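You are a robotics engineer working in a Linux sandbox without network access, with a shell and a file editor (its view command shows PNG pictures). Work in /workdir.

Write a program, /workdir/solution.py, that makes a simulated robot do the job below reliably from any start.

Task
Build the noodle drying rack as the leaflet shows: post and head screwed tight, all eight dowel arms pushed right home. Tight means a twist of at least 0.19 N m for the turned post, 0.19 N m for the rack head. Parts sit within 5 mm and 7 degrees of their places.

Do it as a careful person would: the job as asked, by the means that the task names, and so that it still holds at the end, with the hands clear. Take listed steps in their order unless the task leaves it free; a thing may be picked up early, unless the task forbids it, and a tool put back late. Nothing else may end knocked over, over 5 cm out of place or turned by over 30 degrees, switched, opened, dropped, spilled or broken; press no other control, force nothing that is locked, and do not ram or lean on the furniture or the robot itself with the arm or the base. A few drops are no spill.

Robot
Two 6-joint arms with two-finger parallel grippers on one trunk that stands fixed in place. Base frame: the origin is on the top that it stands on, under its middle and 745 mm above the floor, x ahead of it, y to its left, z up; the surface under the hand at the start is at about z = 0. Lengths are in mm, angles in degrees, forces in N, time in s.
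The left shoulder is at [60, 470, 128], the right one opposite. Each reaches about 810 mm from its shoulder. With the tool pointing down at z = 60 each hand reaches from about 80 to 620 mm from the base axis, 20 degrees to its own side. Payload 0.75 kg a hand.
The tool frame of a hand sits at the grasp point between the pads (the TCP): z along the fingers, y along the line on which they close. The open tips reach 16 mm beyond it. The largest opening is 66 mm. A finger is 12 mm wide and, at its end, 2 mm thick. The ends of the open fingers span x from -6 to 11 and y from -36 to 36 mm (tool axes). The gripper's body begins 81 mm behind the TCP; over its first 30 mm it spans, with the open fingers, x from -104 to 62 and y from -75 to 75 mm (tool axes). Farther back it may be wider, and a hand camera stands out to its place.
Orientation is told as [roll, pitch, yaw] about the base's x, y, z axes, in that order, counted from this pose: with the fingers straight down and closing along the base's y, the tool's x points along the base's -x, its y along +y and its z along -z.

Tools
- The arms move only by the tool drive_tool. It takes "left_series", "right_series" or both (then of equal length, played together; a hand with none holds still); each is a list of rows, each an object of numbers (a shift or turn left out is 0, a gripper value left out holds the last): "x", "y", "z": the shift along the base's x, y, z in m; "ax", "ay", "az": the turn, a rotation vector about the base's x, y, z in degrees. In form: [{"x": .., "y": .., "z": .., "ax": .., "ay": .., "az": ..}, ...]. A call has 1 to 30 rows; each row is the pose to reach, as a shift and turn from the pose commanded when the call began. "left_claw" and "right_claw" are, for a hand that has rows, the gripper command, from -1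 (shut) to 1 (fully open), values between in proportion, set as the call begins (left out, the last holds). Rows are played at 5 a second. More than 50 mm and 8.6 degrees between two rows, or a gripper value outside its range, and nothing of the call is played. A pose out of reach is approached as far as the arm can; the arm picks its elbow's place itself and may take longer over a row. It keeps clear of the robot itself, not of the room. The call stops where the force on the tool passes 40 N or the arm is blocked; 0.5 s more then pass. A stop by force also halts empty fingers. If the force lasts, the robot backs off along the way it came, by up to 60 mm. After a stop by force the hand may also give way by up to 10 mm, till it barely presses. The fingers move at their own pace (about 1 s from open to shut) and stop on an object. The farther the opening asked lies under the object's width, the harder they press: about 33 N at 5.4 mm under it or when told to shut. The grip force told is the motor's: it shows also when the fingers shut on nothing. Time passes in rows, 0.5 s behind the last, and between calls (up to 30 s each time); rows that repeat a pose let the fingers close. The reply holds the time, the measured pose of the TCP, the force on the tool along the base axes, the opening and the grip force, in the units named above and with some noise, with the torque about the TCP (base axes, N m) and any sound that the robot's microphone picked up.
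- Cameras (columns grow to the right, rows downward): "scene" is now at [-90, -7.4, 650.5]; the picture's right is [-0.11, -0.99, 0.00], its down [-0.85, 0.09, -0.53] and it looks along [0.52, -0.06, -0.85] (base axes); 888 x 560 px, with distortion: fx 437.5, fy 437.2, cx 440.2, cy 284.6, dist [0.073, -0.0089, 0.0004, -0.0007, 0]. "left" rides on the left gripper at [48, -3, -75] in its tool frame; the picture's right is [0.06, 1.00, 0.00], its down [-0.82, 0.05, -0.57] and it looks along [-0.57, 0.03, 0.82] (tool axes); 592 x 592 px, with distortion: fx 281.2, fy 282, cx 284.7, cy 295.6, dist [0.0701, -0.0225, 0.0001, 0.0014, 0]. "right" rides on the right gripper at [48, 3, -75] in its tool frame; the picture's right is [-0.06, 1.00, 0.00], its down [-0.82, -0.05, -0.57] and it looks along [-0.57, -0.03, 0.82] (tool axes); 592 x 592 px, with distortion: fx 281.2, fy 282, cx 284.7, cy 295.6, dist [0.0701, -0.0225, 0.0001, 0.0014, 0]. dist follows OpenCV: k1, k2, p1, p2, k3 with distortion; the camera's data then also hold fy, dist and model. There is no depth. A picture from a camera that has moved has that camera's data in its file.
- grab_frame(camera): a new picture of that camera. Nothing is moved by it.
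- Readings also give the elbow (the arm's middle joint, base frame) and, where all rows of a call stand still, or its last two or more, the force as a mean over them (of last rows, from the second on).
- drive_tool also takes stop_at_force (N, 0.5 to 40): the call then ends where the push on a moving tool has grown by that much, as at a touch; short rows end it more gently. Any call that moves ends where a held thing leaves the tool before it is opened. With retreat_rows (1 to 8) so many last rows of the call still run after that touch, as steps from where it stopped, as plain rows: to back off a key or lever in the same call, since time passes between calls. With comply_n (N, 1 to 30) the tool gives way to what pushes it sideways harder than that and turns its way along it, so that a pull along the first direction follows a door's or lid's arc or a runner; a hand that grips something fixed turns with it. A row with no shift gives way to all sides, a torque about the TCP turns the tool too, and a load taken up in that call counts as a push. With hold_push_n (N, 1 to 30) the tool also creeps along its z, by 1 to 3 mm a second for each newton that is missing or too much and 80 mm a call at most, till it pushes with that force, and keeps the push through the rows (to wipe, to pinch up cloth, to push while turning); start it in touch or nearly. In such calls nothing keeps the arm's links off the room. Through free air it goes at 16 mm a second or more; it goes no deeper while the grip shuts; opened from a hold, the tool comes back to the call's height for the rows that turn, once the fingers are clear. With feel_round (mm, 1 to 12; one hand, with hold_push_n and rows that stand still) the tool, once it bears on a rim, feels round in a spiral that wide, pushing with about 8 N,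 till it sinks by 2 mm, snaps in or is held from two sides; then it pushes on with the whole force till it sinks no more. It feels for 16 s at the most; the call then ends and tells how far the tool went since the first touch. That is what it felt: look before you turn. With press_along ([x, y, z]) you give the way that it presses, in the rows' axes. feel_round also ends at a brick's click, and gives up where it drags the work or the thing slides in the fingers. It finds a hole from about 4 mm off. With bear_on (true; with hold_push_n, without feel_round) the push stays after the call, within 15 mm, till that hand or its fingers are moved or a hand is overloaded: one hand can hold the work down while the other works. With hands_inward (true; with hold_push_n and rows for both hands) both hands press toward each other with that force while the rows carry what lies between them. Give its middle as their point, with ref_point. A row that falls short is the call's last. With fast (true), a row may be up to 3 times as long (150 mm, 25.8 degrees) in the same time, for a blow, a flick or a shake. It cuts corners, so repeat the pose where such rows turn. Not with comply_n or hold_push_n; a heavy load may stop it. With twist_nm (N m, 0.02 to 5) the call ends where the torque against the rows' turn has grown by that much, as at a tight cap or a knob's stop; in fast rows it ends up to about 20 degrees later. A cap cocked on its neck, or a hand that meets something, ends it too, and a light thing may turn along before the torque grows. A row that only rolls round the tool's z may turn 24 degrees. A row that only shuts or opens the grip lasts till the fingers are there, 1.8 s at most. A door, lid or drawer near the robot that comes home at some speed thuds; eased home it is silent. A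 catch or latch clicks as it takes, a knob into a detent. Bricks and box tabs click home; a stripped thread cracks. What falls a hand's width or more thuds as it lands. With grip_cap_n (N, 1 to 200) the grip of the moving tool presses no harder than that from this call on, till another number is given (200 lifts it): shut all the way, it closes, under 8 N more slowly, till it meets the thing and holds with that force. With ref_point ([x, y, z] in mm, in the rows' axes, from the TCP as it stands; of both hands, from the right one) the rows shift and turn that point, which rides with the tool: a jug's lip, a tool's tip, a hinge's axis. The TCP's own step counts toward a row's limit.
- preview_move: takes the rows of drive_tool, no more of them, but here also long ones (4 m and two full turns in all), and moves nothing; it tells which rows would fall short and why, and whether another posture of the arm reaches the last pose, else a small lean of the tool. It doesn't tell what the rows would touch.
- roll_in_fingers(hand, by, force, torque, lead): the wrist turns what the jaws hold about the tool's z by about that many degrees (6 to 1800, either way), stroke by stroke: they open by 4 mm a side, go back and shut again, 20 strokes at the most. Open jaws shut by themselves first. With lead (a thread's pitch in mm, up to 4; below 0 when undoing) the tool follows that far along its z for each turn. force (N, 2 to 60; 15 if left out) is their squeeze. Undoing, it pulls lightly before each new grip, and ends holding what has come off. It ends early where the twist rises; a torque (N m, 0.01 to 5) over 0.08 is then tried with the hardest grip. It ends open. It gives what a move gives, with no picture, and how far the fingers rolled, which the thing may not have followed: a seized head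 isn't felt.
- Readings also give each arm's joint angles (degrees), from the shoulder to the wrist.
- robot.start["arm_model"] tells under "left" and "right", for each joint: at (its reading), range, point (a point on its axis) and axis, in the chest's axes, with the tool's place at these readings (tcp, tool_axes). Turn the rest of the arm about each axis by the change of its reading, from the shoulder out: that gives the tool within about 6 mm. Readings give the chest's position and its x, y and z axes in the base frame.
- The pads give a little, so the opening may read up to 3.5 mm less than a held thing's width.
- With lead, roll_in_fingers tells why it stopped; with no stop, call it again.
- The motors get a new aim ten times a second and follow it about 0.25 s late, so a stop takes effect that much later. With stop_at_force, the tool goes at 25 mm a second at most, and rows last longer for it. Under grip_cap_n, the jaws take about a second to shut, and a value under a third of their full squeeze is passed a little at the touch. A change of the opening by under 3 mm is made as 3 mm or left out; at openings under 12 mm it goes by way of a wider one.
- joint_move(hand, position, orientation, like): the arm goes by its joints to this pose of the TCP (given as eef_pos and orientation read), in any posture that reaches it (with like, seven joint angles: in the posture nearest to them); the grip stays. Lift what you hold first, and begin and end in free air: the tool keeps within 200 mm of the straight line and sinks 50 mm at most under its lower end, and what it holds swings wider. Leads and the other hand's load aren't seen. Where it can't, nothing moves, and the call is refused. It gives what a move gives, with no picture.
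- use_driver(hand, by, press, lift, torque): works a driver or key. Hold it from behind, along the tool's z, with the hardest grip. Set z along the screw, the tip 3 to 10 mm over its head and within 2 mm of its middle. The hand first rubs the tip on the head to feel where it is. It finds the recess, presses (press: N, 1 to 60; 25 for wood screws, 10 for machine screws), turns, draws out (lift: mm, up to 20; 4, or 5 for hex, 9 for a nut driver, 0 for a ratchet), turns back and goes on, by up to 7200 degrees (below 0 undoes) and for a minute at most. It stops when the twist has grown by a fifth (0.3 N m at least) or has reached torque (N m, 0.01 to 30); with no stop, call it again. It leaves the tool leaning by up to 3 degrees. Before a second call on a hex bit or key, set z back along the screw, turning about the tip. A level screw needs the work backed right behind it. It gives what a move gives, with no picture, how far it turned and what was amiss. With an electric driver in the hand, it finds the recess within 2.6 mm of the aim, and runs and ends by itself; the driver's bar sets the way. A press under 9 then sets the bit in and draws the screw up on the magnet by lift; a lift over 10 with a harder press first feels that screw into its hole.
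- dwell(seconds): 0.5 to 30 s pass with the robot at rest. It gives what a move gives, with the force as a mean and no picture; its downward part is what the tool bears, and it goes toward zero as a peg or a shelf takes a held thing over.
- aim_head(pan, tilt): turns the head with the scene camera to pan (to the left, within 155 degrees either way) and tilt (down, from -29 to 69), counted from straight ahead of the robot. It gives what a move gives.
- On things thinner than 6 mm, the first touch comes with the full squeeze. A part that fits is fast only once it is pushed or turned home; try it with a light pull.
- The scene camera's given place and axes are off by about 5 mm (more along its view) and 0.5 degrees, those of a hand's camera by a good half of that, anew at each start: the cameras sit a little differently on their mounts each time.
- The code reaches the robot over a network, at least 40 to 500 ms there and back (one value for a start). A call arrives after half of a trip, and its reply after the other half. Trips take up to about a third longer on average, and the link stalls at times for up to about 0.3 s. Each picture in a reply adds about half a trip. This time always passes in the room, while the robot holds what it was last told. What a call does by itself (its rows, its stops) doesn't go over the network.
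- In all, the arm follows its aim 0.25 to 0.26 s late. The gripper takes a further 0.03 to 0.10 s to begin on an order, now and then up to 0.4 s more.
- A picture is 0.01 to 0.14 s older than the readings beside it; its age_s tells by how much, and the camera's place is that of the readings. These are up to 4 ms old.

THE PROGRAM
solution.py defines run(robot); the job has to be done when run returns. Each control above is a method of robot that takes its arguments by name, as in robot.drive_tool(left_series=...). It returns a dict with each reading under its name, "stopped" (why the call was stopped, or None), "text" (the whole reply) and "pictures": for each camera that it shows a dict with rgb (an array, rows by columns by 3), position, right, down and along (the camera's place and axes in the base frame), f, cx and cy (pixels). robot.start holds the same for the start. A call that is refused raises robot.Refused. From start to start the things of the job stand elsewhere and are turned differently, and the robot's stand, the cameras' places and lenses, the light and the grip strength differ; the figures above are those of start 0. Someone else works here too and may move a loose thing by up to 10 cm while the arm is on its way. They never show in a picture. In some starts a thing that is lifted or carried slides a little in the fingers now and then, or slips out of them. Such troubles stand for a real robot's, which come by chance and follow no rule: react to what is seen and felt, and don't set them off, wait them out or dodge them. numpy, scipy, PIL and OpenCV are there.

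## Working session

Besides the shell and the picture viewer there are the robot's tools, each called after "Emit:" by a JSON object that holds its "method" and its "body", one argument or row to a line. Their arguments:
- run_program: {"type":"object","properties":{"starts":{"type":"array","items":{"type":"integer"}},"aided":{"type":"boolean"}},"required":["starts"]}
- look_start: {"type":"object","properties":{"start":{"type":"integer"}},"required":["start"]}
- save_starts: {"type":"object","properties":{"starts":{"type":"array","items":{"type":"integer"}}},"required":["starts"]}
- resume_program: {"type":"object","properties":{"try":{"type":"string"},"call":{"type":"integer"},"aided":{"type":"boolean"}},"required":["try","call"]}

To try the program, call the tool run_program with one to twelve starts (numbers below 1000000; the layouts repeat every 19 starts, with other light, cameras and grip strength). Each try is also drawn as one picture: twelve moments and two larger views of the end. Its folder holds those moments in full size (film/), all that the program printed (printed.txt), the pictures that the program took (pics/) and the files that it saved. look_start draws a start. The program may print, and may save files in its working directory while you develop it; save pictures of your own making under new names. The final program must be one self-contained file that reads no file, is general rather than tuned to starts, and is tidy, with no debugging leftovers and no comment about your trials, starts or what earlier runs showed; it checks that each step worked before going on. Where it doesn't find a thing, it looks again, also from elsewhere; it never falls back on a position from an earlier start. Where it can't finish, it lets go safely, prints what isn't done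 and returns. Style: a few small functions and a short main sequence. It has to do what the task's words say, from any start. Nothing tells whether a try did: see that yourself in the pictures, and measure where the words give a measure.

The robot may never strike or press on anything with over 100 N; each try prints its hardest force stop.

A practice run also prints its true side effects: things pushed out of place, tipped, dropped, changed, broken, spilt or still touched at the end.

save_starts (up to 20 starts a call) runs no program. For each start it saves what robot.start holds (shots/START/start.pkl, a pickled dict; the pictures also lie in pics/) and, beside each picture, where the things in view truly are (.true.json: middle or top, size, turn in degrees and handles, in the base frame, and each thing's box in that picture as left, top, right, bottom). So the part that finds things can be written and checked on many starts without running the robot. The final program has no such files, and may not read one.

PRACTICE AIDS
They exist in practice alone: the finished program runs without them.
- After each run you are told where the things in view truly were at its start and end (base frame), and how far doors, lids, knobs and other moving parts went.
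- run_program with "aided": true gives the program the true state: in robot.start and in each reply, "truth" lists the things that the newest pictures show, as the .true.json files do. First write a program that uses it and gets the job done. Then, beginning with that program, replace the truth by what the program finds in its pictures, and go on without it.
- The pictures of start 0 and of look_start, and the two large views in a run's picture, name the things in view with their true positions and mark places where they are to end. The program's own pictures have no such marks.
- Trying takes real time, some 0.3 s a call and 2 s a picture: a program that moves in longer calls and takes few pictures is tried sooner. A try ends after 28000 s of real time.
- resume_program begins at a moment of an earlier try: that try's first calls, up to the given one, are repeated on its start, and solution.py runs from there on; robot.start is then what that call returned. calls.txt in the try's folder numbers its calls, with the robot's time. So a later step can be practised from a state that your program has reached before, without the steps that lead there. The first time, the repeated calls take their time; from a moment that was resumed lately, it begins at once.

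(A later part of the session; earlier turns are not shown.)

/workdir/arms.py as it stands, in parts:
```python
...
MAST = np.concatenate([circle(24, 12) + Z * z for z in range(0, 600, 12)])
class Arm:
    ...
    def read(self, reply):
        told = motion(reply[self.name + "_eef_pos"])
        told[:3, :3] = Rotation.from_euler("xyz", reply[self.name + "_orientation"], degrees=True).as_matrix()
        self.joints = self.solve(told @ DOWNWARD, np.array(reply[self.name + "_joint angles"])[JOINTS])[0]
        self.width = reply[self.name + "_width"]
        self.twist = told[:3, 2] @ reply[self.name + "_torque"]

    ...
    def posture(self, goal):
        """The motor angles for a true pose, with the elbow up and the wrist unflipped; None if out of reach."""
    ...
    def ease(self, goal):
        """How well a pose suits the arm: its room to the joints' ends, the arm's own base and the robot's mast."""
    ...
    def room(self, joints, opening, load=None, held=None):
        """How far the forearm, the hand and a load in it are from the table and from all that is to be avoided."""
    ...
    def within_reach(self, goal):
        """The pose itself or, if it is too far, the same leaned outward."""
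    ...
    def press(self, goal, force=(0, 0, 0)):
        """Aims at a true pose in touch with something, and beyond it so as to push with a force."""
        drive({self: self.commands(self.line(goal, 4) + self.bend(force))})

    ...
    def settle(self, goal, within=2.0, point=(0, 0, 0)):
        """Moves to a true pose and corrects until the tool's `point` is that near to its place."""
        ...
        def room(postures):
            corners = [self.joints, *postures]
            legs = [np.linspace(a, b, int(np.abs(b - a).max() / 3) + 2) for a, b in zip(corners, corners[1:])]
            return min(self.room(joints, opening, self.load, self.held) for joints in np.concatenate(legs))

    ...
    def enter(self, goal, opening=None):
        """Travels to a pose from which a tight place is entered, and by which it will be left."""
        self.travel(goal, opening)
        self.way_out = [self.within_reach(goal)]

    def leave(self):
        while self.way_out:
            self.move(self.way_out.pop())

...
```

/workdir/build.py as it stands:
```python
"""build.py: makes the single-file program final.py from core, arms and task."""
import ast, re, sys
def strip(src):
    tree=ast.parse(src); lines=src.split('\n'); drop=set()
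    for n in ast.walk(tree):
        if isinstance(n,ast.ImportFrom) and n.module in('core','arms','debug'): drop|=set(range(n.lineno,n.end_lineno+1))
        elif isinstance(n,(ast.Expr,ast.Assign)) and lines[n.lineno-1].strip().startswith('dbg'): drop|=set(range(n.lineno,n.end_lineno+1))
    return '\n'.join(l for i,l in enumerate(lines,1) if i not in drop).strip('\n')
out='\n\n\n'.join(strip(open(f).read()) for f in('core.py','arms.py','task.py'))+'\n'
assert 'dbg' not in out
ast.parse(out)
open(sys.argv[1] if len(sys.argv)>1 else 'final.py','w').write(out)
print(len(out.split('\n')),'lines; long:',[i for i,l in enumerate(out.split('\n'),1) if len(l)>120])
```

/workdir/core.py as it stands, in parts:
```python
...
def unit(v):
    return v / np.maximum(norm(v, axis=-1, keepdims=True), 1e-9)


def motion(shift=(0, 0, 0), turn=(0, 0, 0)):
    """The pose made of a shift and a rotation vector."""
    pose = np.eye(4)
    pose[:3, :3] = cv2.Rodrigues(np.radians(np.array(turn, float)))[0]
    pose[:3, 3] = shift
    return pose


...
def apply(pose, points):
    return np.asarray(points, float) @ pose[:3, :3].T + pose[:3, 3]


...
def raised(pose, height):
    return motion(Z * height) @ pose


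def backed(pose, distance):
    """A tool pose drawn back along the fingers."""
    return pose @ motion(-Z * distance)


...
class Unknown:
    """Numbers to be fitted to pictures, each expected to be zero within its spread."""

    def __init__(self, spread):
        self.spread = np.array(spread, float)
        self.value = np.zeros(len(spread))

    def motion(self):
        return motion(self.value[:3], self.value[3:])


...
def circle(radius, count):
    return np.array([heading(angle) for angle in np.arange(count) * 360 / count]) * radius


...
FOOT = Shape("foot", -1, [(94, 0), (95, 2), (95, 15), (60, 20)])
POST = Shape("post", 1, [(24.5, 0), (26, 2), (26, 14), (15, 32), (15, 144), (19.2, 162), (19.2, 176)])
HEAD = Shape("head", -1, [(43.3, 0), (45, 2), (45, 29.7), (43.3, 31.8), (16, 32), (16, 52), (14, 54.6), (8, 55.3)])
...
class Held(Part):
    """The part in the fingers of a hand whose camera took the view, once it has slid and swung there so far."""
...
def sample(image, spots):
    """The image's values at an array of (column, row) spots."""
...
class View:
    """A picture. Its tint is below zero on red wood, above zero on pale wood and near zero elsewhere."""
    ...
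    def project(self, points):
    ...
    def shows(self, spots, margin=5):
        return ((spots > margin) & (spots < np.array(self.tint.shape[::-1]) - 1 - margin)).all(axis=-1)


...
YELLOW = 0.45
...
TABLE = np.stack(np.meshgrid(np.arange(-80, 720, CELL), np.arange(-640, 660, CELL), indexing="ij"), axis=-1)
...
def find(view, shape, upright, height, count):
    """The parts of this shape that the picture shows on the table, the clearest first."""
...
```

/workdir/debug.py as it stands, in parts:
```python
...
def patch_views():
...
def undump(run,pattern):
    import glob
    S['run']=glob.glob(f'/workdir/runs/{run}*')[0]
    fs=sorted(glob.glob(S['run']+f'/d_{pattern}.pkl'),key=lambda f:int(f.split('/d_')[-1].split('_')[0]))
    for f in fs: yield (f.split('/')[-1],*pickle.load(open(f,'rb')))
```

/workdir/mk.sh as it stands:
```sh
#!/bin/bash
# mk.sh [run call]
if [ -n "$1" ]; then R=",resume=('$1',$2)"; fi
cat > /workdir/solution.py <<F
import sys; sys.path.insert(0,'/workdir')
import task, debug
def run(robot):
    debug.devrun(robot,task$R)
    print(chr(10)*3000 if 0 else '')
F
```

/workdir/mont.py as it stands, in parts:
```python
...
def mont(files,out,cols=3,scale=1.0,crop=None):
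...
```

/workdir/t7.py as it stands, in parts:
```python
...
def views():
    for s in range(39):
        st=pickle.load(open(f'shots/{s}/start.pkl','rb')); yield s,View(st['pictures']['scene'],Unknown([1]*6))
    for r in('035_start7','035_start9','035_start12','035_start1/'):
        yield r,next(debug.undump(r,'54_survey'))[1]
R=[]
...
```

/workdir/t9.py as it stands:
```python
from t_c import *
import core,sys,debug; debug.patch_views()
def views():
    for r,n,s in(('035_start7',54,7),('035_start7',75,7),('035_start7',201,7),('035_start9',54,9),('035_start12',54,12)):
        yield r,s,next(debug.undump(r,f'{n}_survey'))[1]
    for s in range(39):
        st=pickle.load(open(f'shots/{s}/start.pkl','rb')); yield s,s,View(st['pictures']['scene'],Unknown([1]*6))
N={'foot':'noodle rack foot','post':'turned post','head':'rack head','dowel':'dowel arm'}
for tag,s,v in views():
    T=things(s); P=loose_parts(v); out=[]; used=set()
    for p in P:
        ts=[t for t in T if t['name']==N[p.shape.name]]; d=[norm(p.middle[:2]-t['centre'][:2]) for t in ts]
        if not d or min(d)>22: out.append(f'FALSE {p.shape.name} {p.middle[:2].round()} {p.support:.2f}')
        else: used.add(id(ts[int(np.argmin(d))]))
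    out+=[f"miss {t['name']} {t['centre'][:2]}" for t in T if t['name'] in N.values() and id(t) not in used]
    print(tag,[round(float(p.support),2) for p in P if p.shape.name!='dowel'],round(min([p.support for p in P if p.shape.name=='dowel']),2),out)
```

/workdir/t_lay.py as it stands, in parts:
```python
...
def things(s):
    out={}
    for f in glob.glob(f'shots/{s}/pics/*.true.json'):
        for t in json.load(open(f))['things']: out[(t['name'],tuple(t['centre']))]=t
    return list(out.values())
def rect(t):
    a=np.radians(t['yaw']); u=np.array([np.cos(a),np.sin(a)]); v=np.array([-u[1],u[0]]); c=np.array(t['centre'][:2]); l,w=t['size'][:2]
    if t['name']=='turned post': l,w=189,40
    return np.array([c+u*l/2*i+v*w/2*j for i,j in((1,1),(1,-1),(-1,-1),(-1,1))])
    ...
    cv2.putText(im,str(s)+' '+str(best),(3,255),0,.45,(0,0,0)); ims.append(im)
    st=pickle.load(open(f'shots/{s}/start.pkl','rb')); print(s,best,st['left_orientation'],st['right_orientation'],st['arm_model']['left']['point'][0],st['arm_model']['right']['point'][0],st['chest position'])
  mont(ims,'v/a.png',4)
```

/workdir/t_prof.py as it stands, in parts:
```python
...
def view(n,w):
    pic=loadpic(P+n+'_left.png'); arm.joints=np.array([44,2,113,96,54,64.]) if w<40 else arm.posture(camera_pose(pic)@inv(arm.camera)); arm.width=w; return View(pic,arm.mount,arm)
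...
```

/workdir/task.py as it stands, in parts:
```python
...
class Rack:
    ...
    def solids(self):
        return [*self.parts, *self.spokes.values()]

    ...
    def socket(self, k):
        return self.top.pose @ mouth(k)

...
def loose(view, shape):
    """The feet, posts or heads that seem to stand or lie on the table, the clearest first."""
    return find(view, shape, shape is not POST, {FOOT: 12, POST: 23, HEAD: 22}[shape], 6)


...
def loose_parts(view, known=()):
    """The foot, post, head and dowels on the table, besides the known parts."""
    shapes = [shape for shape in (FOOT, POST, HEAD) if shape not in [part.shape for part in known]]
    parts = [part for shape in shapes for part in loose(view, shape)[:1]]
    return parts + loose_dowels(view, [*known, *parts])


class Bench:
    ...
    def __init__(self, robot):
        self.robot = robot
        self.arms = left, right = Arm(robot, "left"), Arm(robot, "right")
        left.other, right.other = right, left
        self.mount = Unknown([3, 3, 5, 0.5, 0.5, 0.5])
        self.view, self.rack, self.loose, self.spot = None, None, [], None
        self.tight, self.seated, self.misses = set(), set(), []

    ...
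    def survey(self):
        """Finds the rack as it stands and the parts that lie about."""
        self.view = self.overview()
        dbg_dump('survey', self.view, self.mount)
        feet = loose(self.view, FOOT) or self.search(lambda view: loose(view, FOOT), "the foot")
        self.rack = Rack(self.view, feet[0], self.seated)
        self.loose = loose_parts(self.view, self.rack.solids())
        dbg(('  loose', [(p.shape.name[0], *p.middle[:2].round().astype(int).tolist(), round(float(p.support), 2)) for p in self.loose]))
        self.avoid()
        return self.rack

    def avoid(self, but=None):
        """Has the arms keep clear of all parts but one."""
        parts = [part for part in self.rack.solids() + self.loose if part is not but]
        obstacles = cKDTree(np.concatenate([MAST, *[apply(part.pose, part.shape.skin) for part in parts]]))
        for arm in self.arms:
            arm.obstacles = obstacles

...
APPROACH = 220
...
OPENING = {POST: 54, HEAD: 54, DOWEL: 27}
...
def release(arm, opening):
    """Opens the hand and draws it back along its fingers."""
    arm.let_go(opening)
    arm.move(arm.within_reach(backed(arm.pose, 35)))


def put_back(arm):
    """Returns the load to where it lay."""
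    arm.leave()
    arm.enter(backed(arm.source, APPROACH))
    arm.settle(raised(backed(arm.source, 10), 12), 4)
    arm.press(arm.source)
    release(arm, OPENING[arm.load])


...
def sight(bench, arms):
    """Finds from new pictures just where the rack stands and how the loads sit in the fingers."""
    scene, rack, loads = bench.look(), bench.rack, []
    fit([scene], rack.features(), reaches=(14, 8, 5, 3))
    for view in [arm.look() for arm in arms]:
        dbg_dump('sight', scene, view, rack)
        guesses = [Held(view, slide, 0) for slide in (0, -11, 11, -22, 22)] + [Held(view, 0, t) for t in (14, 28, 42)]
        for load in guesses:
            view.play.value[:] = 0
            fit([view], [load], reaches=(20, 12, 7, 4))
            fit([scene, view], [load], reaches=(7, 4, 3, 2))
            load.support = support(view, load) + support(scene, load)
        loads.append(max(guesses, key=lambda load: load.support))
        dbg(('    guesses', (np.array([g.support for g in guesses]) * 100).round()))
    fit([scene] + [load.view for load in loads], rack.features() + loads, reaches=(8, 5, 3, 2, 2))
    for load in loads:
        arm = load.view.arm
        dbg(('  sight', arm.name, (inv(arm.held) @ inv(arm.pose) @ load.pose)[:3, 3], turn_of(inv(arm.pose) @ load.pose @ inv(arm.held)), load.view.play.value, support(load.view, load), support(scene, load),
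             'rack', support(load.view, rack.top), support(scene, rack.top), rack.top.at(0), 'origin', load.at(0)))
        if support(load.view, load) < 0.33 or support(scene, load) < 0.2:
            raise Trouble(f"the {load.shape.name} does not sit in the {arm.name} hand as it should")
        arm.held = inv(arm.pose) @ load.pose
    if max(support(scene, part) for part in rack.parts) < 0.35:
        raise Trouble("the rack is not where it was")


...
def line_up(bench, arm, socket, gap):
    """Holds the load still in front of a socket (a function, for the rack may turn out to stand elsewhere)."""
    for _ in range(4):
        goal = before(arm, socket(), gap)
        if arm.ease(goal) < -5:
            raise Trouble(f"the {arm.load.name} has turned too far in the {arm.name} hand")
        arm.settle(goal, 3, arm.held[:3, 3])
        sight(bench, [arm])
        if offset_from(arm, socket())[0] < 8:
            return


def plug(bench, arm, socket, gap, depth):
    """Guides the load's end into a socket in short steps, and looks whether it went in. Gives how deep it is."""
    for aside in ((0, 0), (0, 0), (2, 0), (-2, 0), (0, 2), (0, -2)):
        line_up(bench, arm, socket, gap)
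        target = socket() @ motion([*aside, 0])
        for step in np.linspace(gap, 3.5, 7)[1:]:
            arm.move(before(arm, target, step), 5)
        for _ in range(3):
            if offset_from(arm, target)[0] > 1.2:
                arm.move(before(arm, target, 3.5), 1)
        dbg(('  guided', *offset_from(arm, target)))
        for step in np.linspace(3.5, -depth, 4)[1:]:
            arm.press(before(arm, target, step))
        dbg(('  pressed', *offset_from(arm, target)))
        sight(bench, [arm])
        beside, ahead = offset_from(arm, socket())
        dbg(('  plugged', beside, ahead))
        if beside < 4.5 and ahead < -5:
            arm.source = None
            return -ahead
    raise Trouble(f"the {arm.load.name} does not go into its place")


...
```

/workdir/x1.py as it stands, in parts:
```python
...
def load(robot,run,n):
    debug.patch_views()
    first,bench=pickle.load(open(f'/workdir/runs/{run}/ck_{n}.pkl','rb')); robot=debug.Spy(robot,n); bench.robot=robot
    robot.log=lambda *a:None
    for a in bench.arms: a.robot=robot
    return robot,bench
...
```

View /workdir/v/a.png

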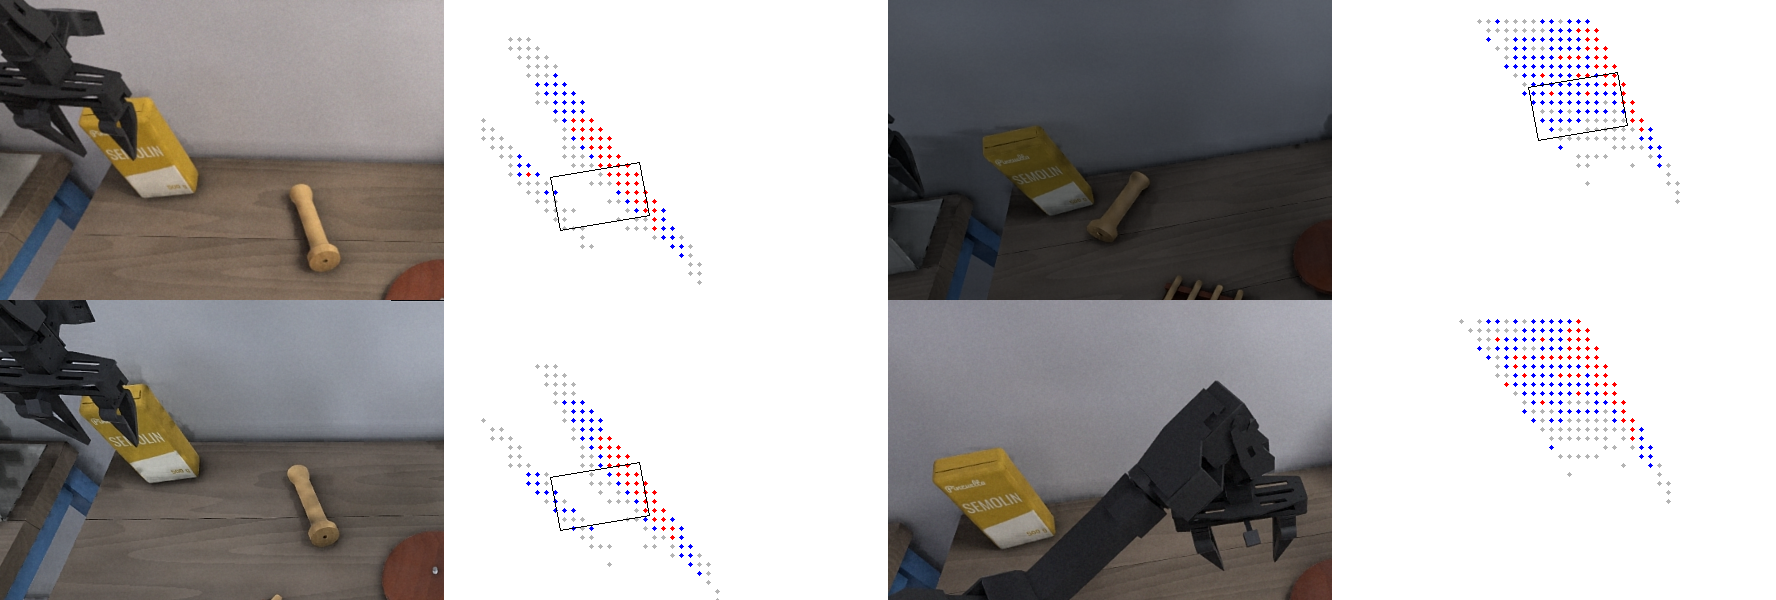

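```bash
cd /workdir && cat >> core.py <<'E'


def clutter(view):
    """Points that enclose the yellow bag, if one stands on the table."""
    yellow = cv2.morphologyEx((view.tint > YELLOW).astype(np.uint8), cv2.MORPH_OPEN, np.ones((5, 5)))
    hull = np.zeros(yellow.shape, np.float32)
    for contour in cv2.findContours(cv2.dilate(yellow, np.ones((7, 7))), cv2.RETR_EXTERNAL, cv2.CHAIN_APPROX_SIMPLE)[0]:
        cv2.fillConvexPoly(hull, cv2.convexHull(contour), 1)
    columns = np.insert(TABLE[::4, ::4].reshape(-1, 1, 2), 2, 0, axis=2) + Z * np.arange(10, 180, 15)[:, None]
    spots = view.project(columns[:, 2:-1])
    return columns[(sample(hull, spots) * view.shows(spots, 0)).mean(axis=1) > 0.9].reshape(-1, 3)
E
cat > t11.py <<'E'
from t_c import *
from t_lay import rect
import debug; debug.patch_views()
ims=[]
def views():
    for s in (5,9,24): yield s,View(pickle.load(open(f'shots/{s}/start.pkl','rb'))['pictures']['scene'],Unknown([1]*6))
    yield 9,next(debug.undump('035_start9','54_survey'))[1]
for s,v in views():
    ims.append(v.rgb.astype(np.uint8)[:300,:444])
    im=np.full((300,444,3),255,np.uint8); P=lambda p:(int(444-(p[1]-200)*.9),int(300-(p[0]-400)*.9))
    for g in clutter(v): cv2.circle(im,P(g),2,(255,0,0),-1)
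    for t in things(s):
        if 'bag' in t['name']: cv2.polylines(im,[np.array([P(p) for p in rect(t)])],True,(0,0,0),1)
    ims.append(im)
mont(ims,'v/a.png',4)
for s in range(39):
    c=clutter(View(pickle.load(open(f'shots/{s}/start.pkl','rb'))['pictures']['scene'],Unknown([1]*6)))
    if len(c): print(s,len(c),c.min(0),c.max(0))
E
python t11.py
```

```text
4 1200 [580. 410.  10.] [660. 540. 175.]
5 828 [480. 450.  10.] [560. 590. 175.]
9 1020 [580. 350.  10.] [660. 470. 175.]
13 444 [640. 470.  10.] [710. 540. 175.]
14 60 [560. 490.  10.] [560. 530. 175.]
23 1068 [590. 410.  10.] [670. 530. 175.]
24 672 [460. 430.  10.] [540. 560. 175.]
26 456 [590. 490.  10.] [640. 560. 175.]
28 1140 [580. 360.  10.] [670. 480. 175.]
30 780 [600. 480.  10.] [660. 580. 175.]
31 312 [540. 510.  10.] [570. 590. 175.]
32 672 [650. 420.  10.] [710. 520. 175.]
38 936 [570. 480.  10.] [640. 600. 175.]
```

View /workdir/v/a.png

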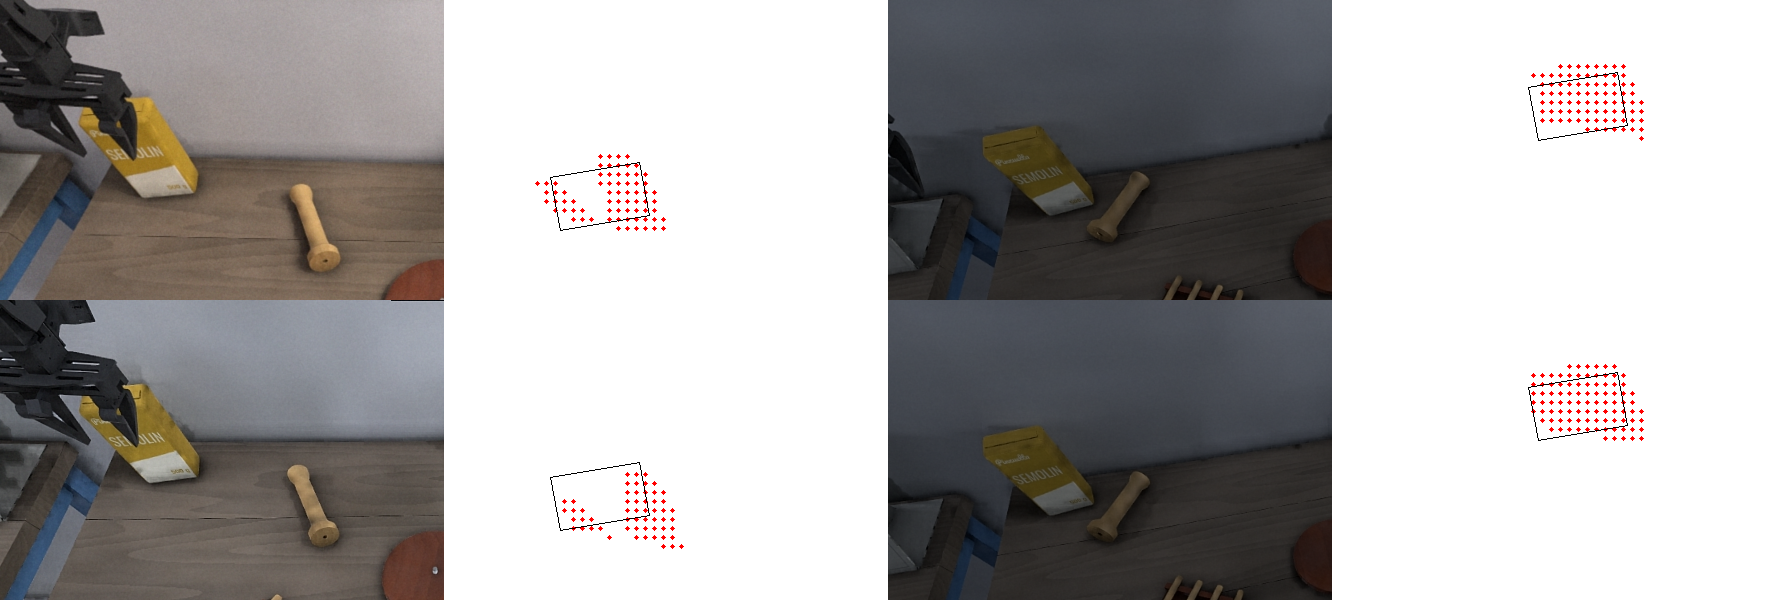

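```bash
cd /workdir && python - <<'E'
s=open('task.py').read()
def rep(a,b):
    global s
    assert s.count(a)==1,(s.count(a),a)
    s=s.replace(a,b)
rep("self.view, self.rack, self.loose, self.spot = None, None, [], None","self.view, self.rack, self.loose, self.clutter, self.spot = None, None, [], None, None")
rep("        self.loose = loose_parts(self.view, self.rack.solids())\n","        self.loose, self.clutter = loose_parts(self.view, self.rack.solids()), clutter(self.view)\n")
rep('''        """Has the arms keep clear of all parts but one."""
        parts = [part for part in self.rack.solids() + self.loose if part is not but]
        obstacles = cKDTree(np.concatenate([MAST, *[apply(part.pose, part.shape.skin) for part in parts]]))
''','''        """Has the arms keep clear of everything but one part."""
        skins = [apply(part.pose, part.shape.skin) for part in self.rack.solids() + self.loose if part is not but]
        obstacles = cKDTree(np.concatenate([MAST, self.clutter, *skins]))
''')
rep('''    """Returns the load to where it lay."""
    arm.leave()
    arm.enter(backed(arm.source, APPROACH))
    arm.settle(raised(backed(arm.source, 10), 12), 4)
    arm.press(arm.source)
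    release(arm, OPENING[arm.load])
''','''    """Returns the load to where it lay, along an arc about its low end if it has swung in the fingers."""
    source, across, axis = arm.source, arm.source[:3, 1], (arm.source @ arm.held)[:3, 2]
    up = unit(Z - across * across[2])
    rise = 0 if arm.load is HEAD else axis @ up
    level = unit(axis - up * rise) * np.sign(rise)
    arc = [arm.within_reach(motion(100 * (np.sin(angle) * up + (np.cos(angle) - 1) * level)) @ source)
           for angle in np.linspace(np.arcsin(abs(rise)) + 0.2, 0, 3 + int(8 * abs(rise)))]
    arm.leave()
    arm.enter(backed(source, APPROACH))
    arm.settle(arc[0], 4)
    arm.source = None
    for pose in arc[1:]:
        arm.press(pose)
    release(arm, OPENING[arm.load])
''')
rep('''        guesses = [Held(view, slide, 0) for slide in (0, -11, 11, -22, 22)] + [Held(view, 0, t) for t in (14, 28, 42)]
''','''        guesses = [Held(view, slide, 0) for slide in (0, -11, 11, -22, 22)]
        guesses += [Held(view, 0, turn) for turn in (-14, 14, 28, 42, 56, 70)]
''')
rep('''        if arm.ease(goal) < -5:
''','''        if arm.ease(goal) < -5 or arm.room(arm.posture(goal), arm.width) < -5:
''')
rep('''    for aside in ((0, 0), (0, 0), (2, 0), (-2, 0), (0, 2), (0, -2)):
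        line_up(bench, arm, socket, gap)
        target = socket() @ motion([*aside, 0])
''','''    for aside in np.r_[np.zeros((2, 3)), circle(2.8, 6)[[0, 2, 4, 1, 3, 5]]]:
        line_up(bench, arm, socket, gap)
        target = socket() @ motion(aside)
''')
open('task.py','w').write(s)
E
cat t_plan2.py; grep -n "guesses" runs/035_start*/printed.txt | awk '{print $0}' | head -30; grep "== step" runs/035_start12/printed.txt | tail -3
```

```text
import os; os.environ['OMP_NUM_THREADS']='1'
from task import *
import task,time,sys
from t_lay import things
import pickle
task.dbg=lambda *a:None
def boxdist(P,t):
    q=apply(inv(motion(t['centre'],Z*t['yaw'])),P); d=np.abs(q)-np.array(t['size'])/2
    return (norm(np.maximum(d,0),axis=1)+np.minimum(d.max(axis=1),0))
def desc(turned,grasp): 
    return 'r%d l%d%s'%(round(bearing(turned[:3,0])),round(np.degrees(np.arctan2(-grasp[2,2],grasp[0,2]))),'f' if turned[2,2]<0 else '')
for s in map(int,sys.argv[1:]) if sys.argv[1:] else range(19):
    class Rb: start=pickle.load(open(f'/workdir/shots/{s}/start.pkl','rb'))
    b=Bench(Rb); T=things(s); obs=[t for t in T if 'leaf' in t['name'] or 'sem' in t['name']]
    view=View(Rb.start['pictures']['scene'],b.mount); out=[]; t0=time.time()
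    c=lambda n:[np.array(t['centre'],float) for t in T if t['name']==n]
    dow=[lying(DOWEL,np.array(t['centre'],float),t['yaw']) for t in T if t['name']=='dowel arm']
    head=standing(HEAD,c('rack head')[0]) if c('rack head') else None; post=(loose(view,POST) or [None])[0]
    here=c('noodle rack foot')[0]*[1,1,0]; b.loose=dow+[p for p in(head,post) if p]
    if not is_handy(b,here,5):
        spots = np.array([[x, y, 0] for x in range(214, 300, 4) for y in range(-68, 70, 4)], float)
        spots = spots[[is_handy(b, spot) for spot in spots]]
        here = spots[np.argmax(room_at(spots, b.loose) - 0.1 * norm(spots - here, axis=1))]
    r=b.rack=Rack.__new__(Rack); r.foot=standing(FOOT,here); r.parts=[r.foot]; r.spokes={}
    for p,sh in((post,POST),(head,HEAD)):
        if p:
            arm=b.nearest(p.middle); m,tu,g=best_grasp(b,arm,p)
            cl=min([(boxdist(apply(backed(p.pose@tu@g,k),BODY[:,:3]),o)-BODY[:,3]).min() for o in obs for k in(0,100,220)]+[99])
            out.append(f'{sh.name} {m:.0f} {desc(tu,g)} cl{cl:.0f} e{arm.ease(backed(p.pose@tu@g,220)):.0f};'); b.loose.remove(p)
        r.parts.append(Mounted(sh,r.foot,motion(Z*SEAT[sh]),[1]*6))
    keep=list(b.loose)
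    for sign in(1,-1)[s%2:][:1]:
        b.loose=list(keep); out.append('\n   ')
        for n in range(4):
            r.spokes={k%8:Spoke(r.top,k%8) for i in range(1,n+1) for k in(2+sign*i,6+sign*i)}
            for arm in b.arms:
                if not b.loose: continue
                d=choose_dowel(b,arm); m,tu,g=best_grasp(b,arm,d); b.loose.remove(d)
                out.append(f'{arm.name[0]}{d.middle[1]:.0f}:{m:.0f} {desc(tu,g)} e{arm.ease(backed(d.pose@tu@g,220)):.0f},')
    print(s,here[:2],len(dow),' '.join(out),'%.0fs'%(time.time()-t0),flush=True)
runs/035_start1/printed.txt:29:[95]     guesses [138. 137. 137. 137. 137.  82.   4.   2.]
runs/035_start1/printed.txt:34:[106]     guesses [143. 142. 143. 127.  97.  17.  44.   2.]
runs/035_start1/printed.txt:69:[230]     guesses [144.  95. 144.  70.  90. 145.  20.  19.]
runs/035_start1/printed.txt:74:[241]     guesses [135. 135. 134.  37.  45. 134.  17.  19.]
runs/035_start1/printed.txt:122:[353]     guesses [106.  98.  91.  95. 105.  94.  92.  43.]
runs/035_start1/printed.txt:127:[365]     guesses [107.  97.  94.  78. 101.  98.  96.  38.]
runs/035_start1/printed.txt:139:[388]     guesses [121. 109.  95. 104.  95. 121. 106.  15.]
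runs/035_start1/printed.txt:144:[399]     guesses [112.  99. 100.  84. 100. 112.  92.  13.]
runs/035_start1/printed.txt:181:[474]     guesses [109.  93. 108.  84. 109. 105.  20.  25.]
runs/035_start1/printed.txt:187:[485]     guesses [107. 100.  94.  81.  94.  95.  21.  54.]
runs/035_start1/printed.txt:199:[509]     guesses [119. 109.  89. 100.  89. 120. 102.  16.]
runs/035_start1/printed.txt:204:[523]     guesses [121. 104. 115. 103. 100. 109. 105.  34.]
runs/035_start1/printed.txt:214:[526]     guesses [120. 113. 100. 105. 102. 120. 106.  21.]
runs/035_start1/printed.txt:219:[537]     guesses [113. 100. 103.  87. 109. 113.  96.  26.]
runs/035_start1/printed.txt:258:[613]     guesses [115. 107. 111.  97.  90. 114. 103.  28.]
runs/035_start1/printed.txt:263:[624]     guesses [117.  93. 104.  87. 108. 117.  96.  30.]
runs/035_start1/printed.txt:275:[647]     guesses [119. 102.  97. 104.  97. 119. 104.  37.]
runs/035_start1/printed.txt:280:[658]     guesses [117. 103. 116.  99. 115. 117.  98.  27.]
runs/035_start1/printed.txt:321:[735]     guesses [110.  94. 109.  87.  86.  95.  15.  19.]
runs/035_start1/printed.txt:326:[746]     guesses [116. 109. 116.  86. 105. 115.  83.  26.]
runs/035_start1/printed.txt:338:[769]     guesses [117. 109.  98. 104.  93. 117. 105.  20.]
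runs/035_start1/printed.txt:343:[780]     guesses [125. 107. 109.  97. 106. 114. 106.  14.]
runs/035_start1/printed.txt:355:[784]     guesses [119. 111. 105. 107. 106. 119. 108.  22.]
runs/035_start1/printed.txt:362:[795]     guesses [106.  95.  99.  87. 103. 105.  87.  26.]
runs/035_start12/printed.txt:30:[99]     guesses [146. 145. 146. 143. 148. 142.   6.   9.]
runs/035_start12/printed.txt:35:[110]     guesses [150. 151. 150. 152. 149.  33.  13.   4.]
runs/035_start12/printed.txt:67:[200]     guesses [137. 136. 136.  40.  31. 137. 137.  15.]
runs/035_start12/printed.txt:72:[211]     guesses [123. 123. 125.  76.  40. 124.  65.  17.]
runs/035_start12/printed.txt:108:[302]     guesses [117. 111. 110. 115. 102. 118. 113.  24.]
runs/035_start12/printed.txt:113:[313]     guesses [134. 119. 112. 107. 103. 116.  27.  15.]
== step 4 call 695 t 1072.7 cpu 83
== step 4 call 726 t 1128.6 cpu 86
== step 4 call 822 t 1262.0 cpu 96
```

```bash
cd /workdir && sed -i "s|out=\[\]; t0=time.time()|out=[]; t0=time.time(); b.clutter=clutter(view)|; s|    for sign in(1,-1)\[s%2:\]\[:1\]:|    for sign in ([] if os.environ.get('NOD') else (1,-1)[s%2:][:1]):|" t_plan2.py && NOD=1 python t_plan2.py 4 5 9 13 14 23 24 26 28 30 31 32 38; python t9.py 2>&1 | grep -v "\[\]$"
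```

```text
4 [245. -58.] 8 head 12 r-130 l115 cl13 e25; 1s
5 [242. -28.] 8 post 10 r-15 l20 cl75 e18; head 11 r-100 l115 cl42 e9; 1s
9 [214. -68.] 8 post -7 r0 l10 cl10 e-100; head 12 r-130 l115 cl34 e25; 3s
13 [276. -54.] 8 post 7 r15 l10 cl99 e9; head 12 r-130 l115 cl99 e25; 1s
14 [210. -21.] 8 post 11 r0 l20 cl99 e25; head 11 r-100 l115 cl-21 e25; 1s
23 [245. -58.] 8 head 12 r-130 l115 cl13 e25; 1s
24 [242. -28.] 8 post 10 r0 l20 cl99 e-100; head 11 r-100 l115 cl42 e9; 1s
26 [218.  20.] 8 post 3 r15 l10 cl99 e-100; head 12 r-130 l115 cl37 e25; 3s
28 [214. -68.] 8 head 12 r-130 l115 cl34 e25; 1s
30 [230. -24.] 8 head 11 r-100 l115 cl41 e25; 1s
31 [218.  20.] 8 post 10 r15 l20 cl99 e25; head 11 r-100 l115 cl-20 e25; 1s
32 [276. -54.] 8 post 6 r-30 l10 cl99 e12; head 12 r-130 l115 cl39 e25; 1s
38 [250.  32.] 8 post 12 r0 l20 cl99 e25; head 11 r-100 l115 cl18 e25; 1s
035_start7 [0.95, 0.95] 0.87 ['miss turned post [516.0, 237.0]']
035_start7 [0.94, 0.95] 0.88 ['miss turned post [516.0, 237.0]']
035_start7 [0.92, 0.95] 0.88 ['miss turned post [516.0, 237.0]']
4 [0.87, 0.79] 0.85 ['miss turned post [548.0, 282.0]']
12 [0.98, 0.89, 0.89] 0.98 ['FALSE post [437. 339.] 0.89', 'miss turned post [415.0, 338.0]']
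18 [1.0, 0.56, 0.8] 0.8 ['FALSE post [531. 377.] 0.56', 'miss turned post [522.0, 341.0]']
20 [1.0, 0.97] 0.58 ['FALSE dowel [544. 310.] 0.58', 'miss turned post [562.0, 317.0]']
23 [0.98, 0.82] 0.85 ['miss turned post [548.0, 282.0]']
28 [0.95, 0.98] 0.65 ['miss dowel arm [244.0, -413.0]', 'miss turned post [565.0, 297.0]']
30 [0.8, 0.92] 0.78 ['miss turned post [498.0, 409.0]']
```

```bash
cd /workdir && python - <<'E'
s=open('task.py').read()
a='''    return find(view, shape, shape is not POST, {FOOT: 12, POST: 23, HEAD: 22}[shape], 6)
'''
b='''    parts = find(view, shape, shape is not POST, {FOOT: 12, POST: 23, HEAD: 22}[shape], 6)
    return [part for part in parts if part.support > (0.45 if shape is FOOT else 0.6)]
'''
assert a in s
open('task.py','w').write(s.replace(a,b))
E
grep -h "  rack \[" runs/035_start*/printed.txt | awk '{print $0}' | sed 's/.*\] \([01]\.[0-9]*\) \([01]\.[0-9]*\) \([01]\.[0-9]*\) .*/\1/' | sort -n | head -3; ./mk.sh; python -c "import task"; python build.py
```

```text
0.48
0.52
0.55
1408 lines; long: []
```

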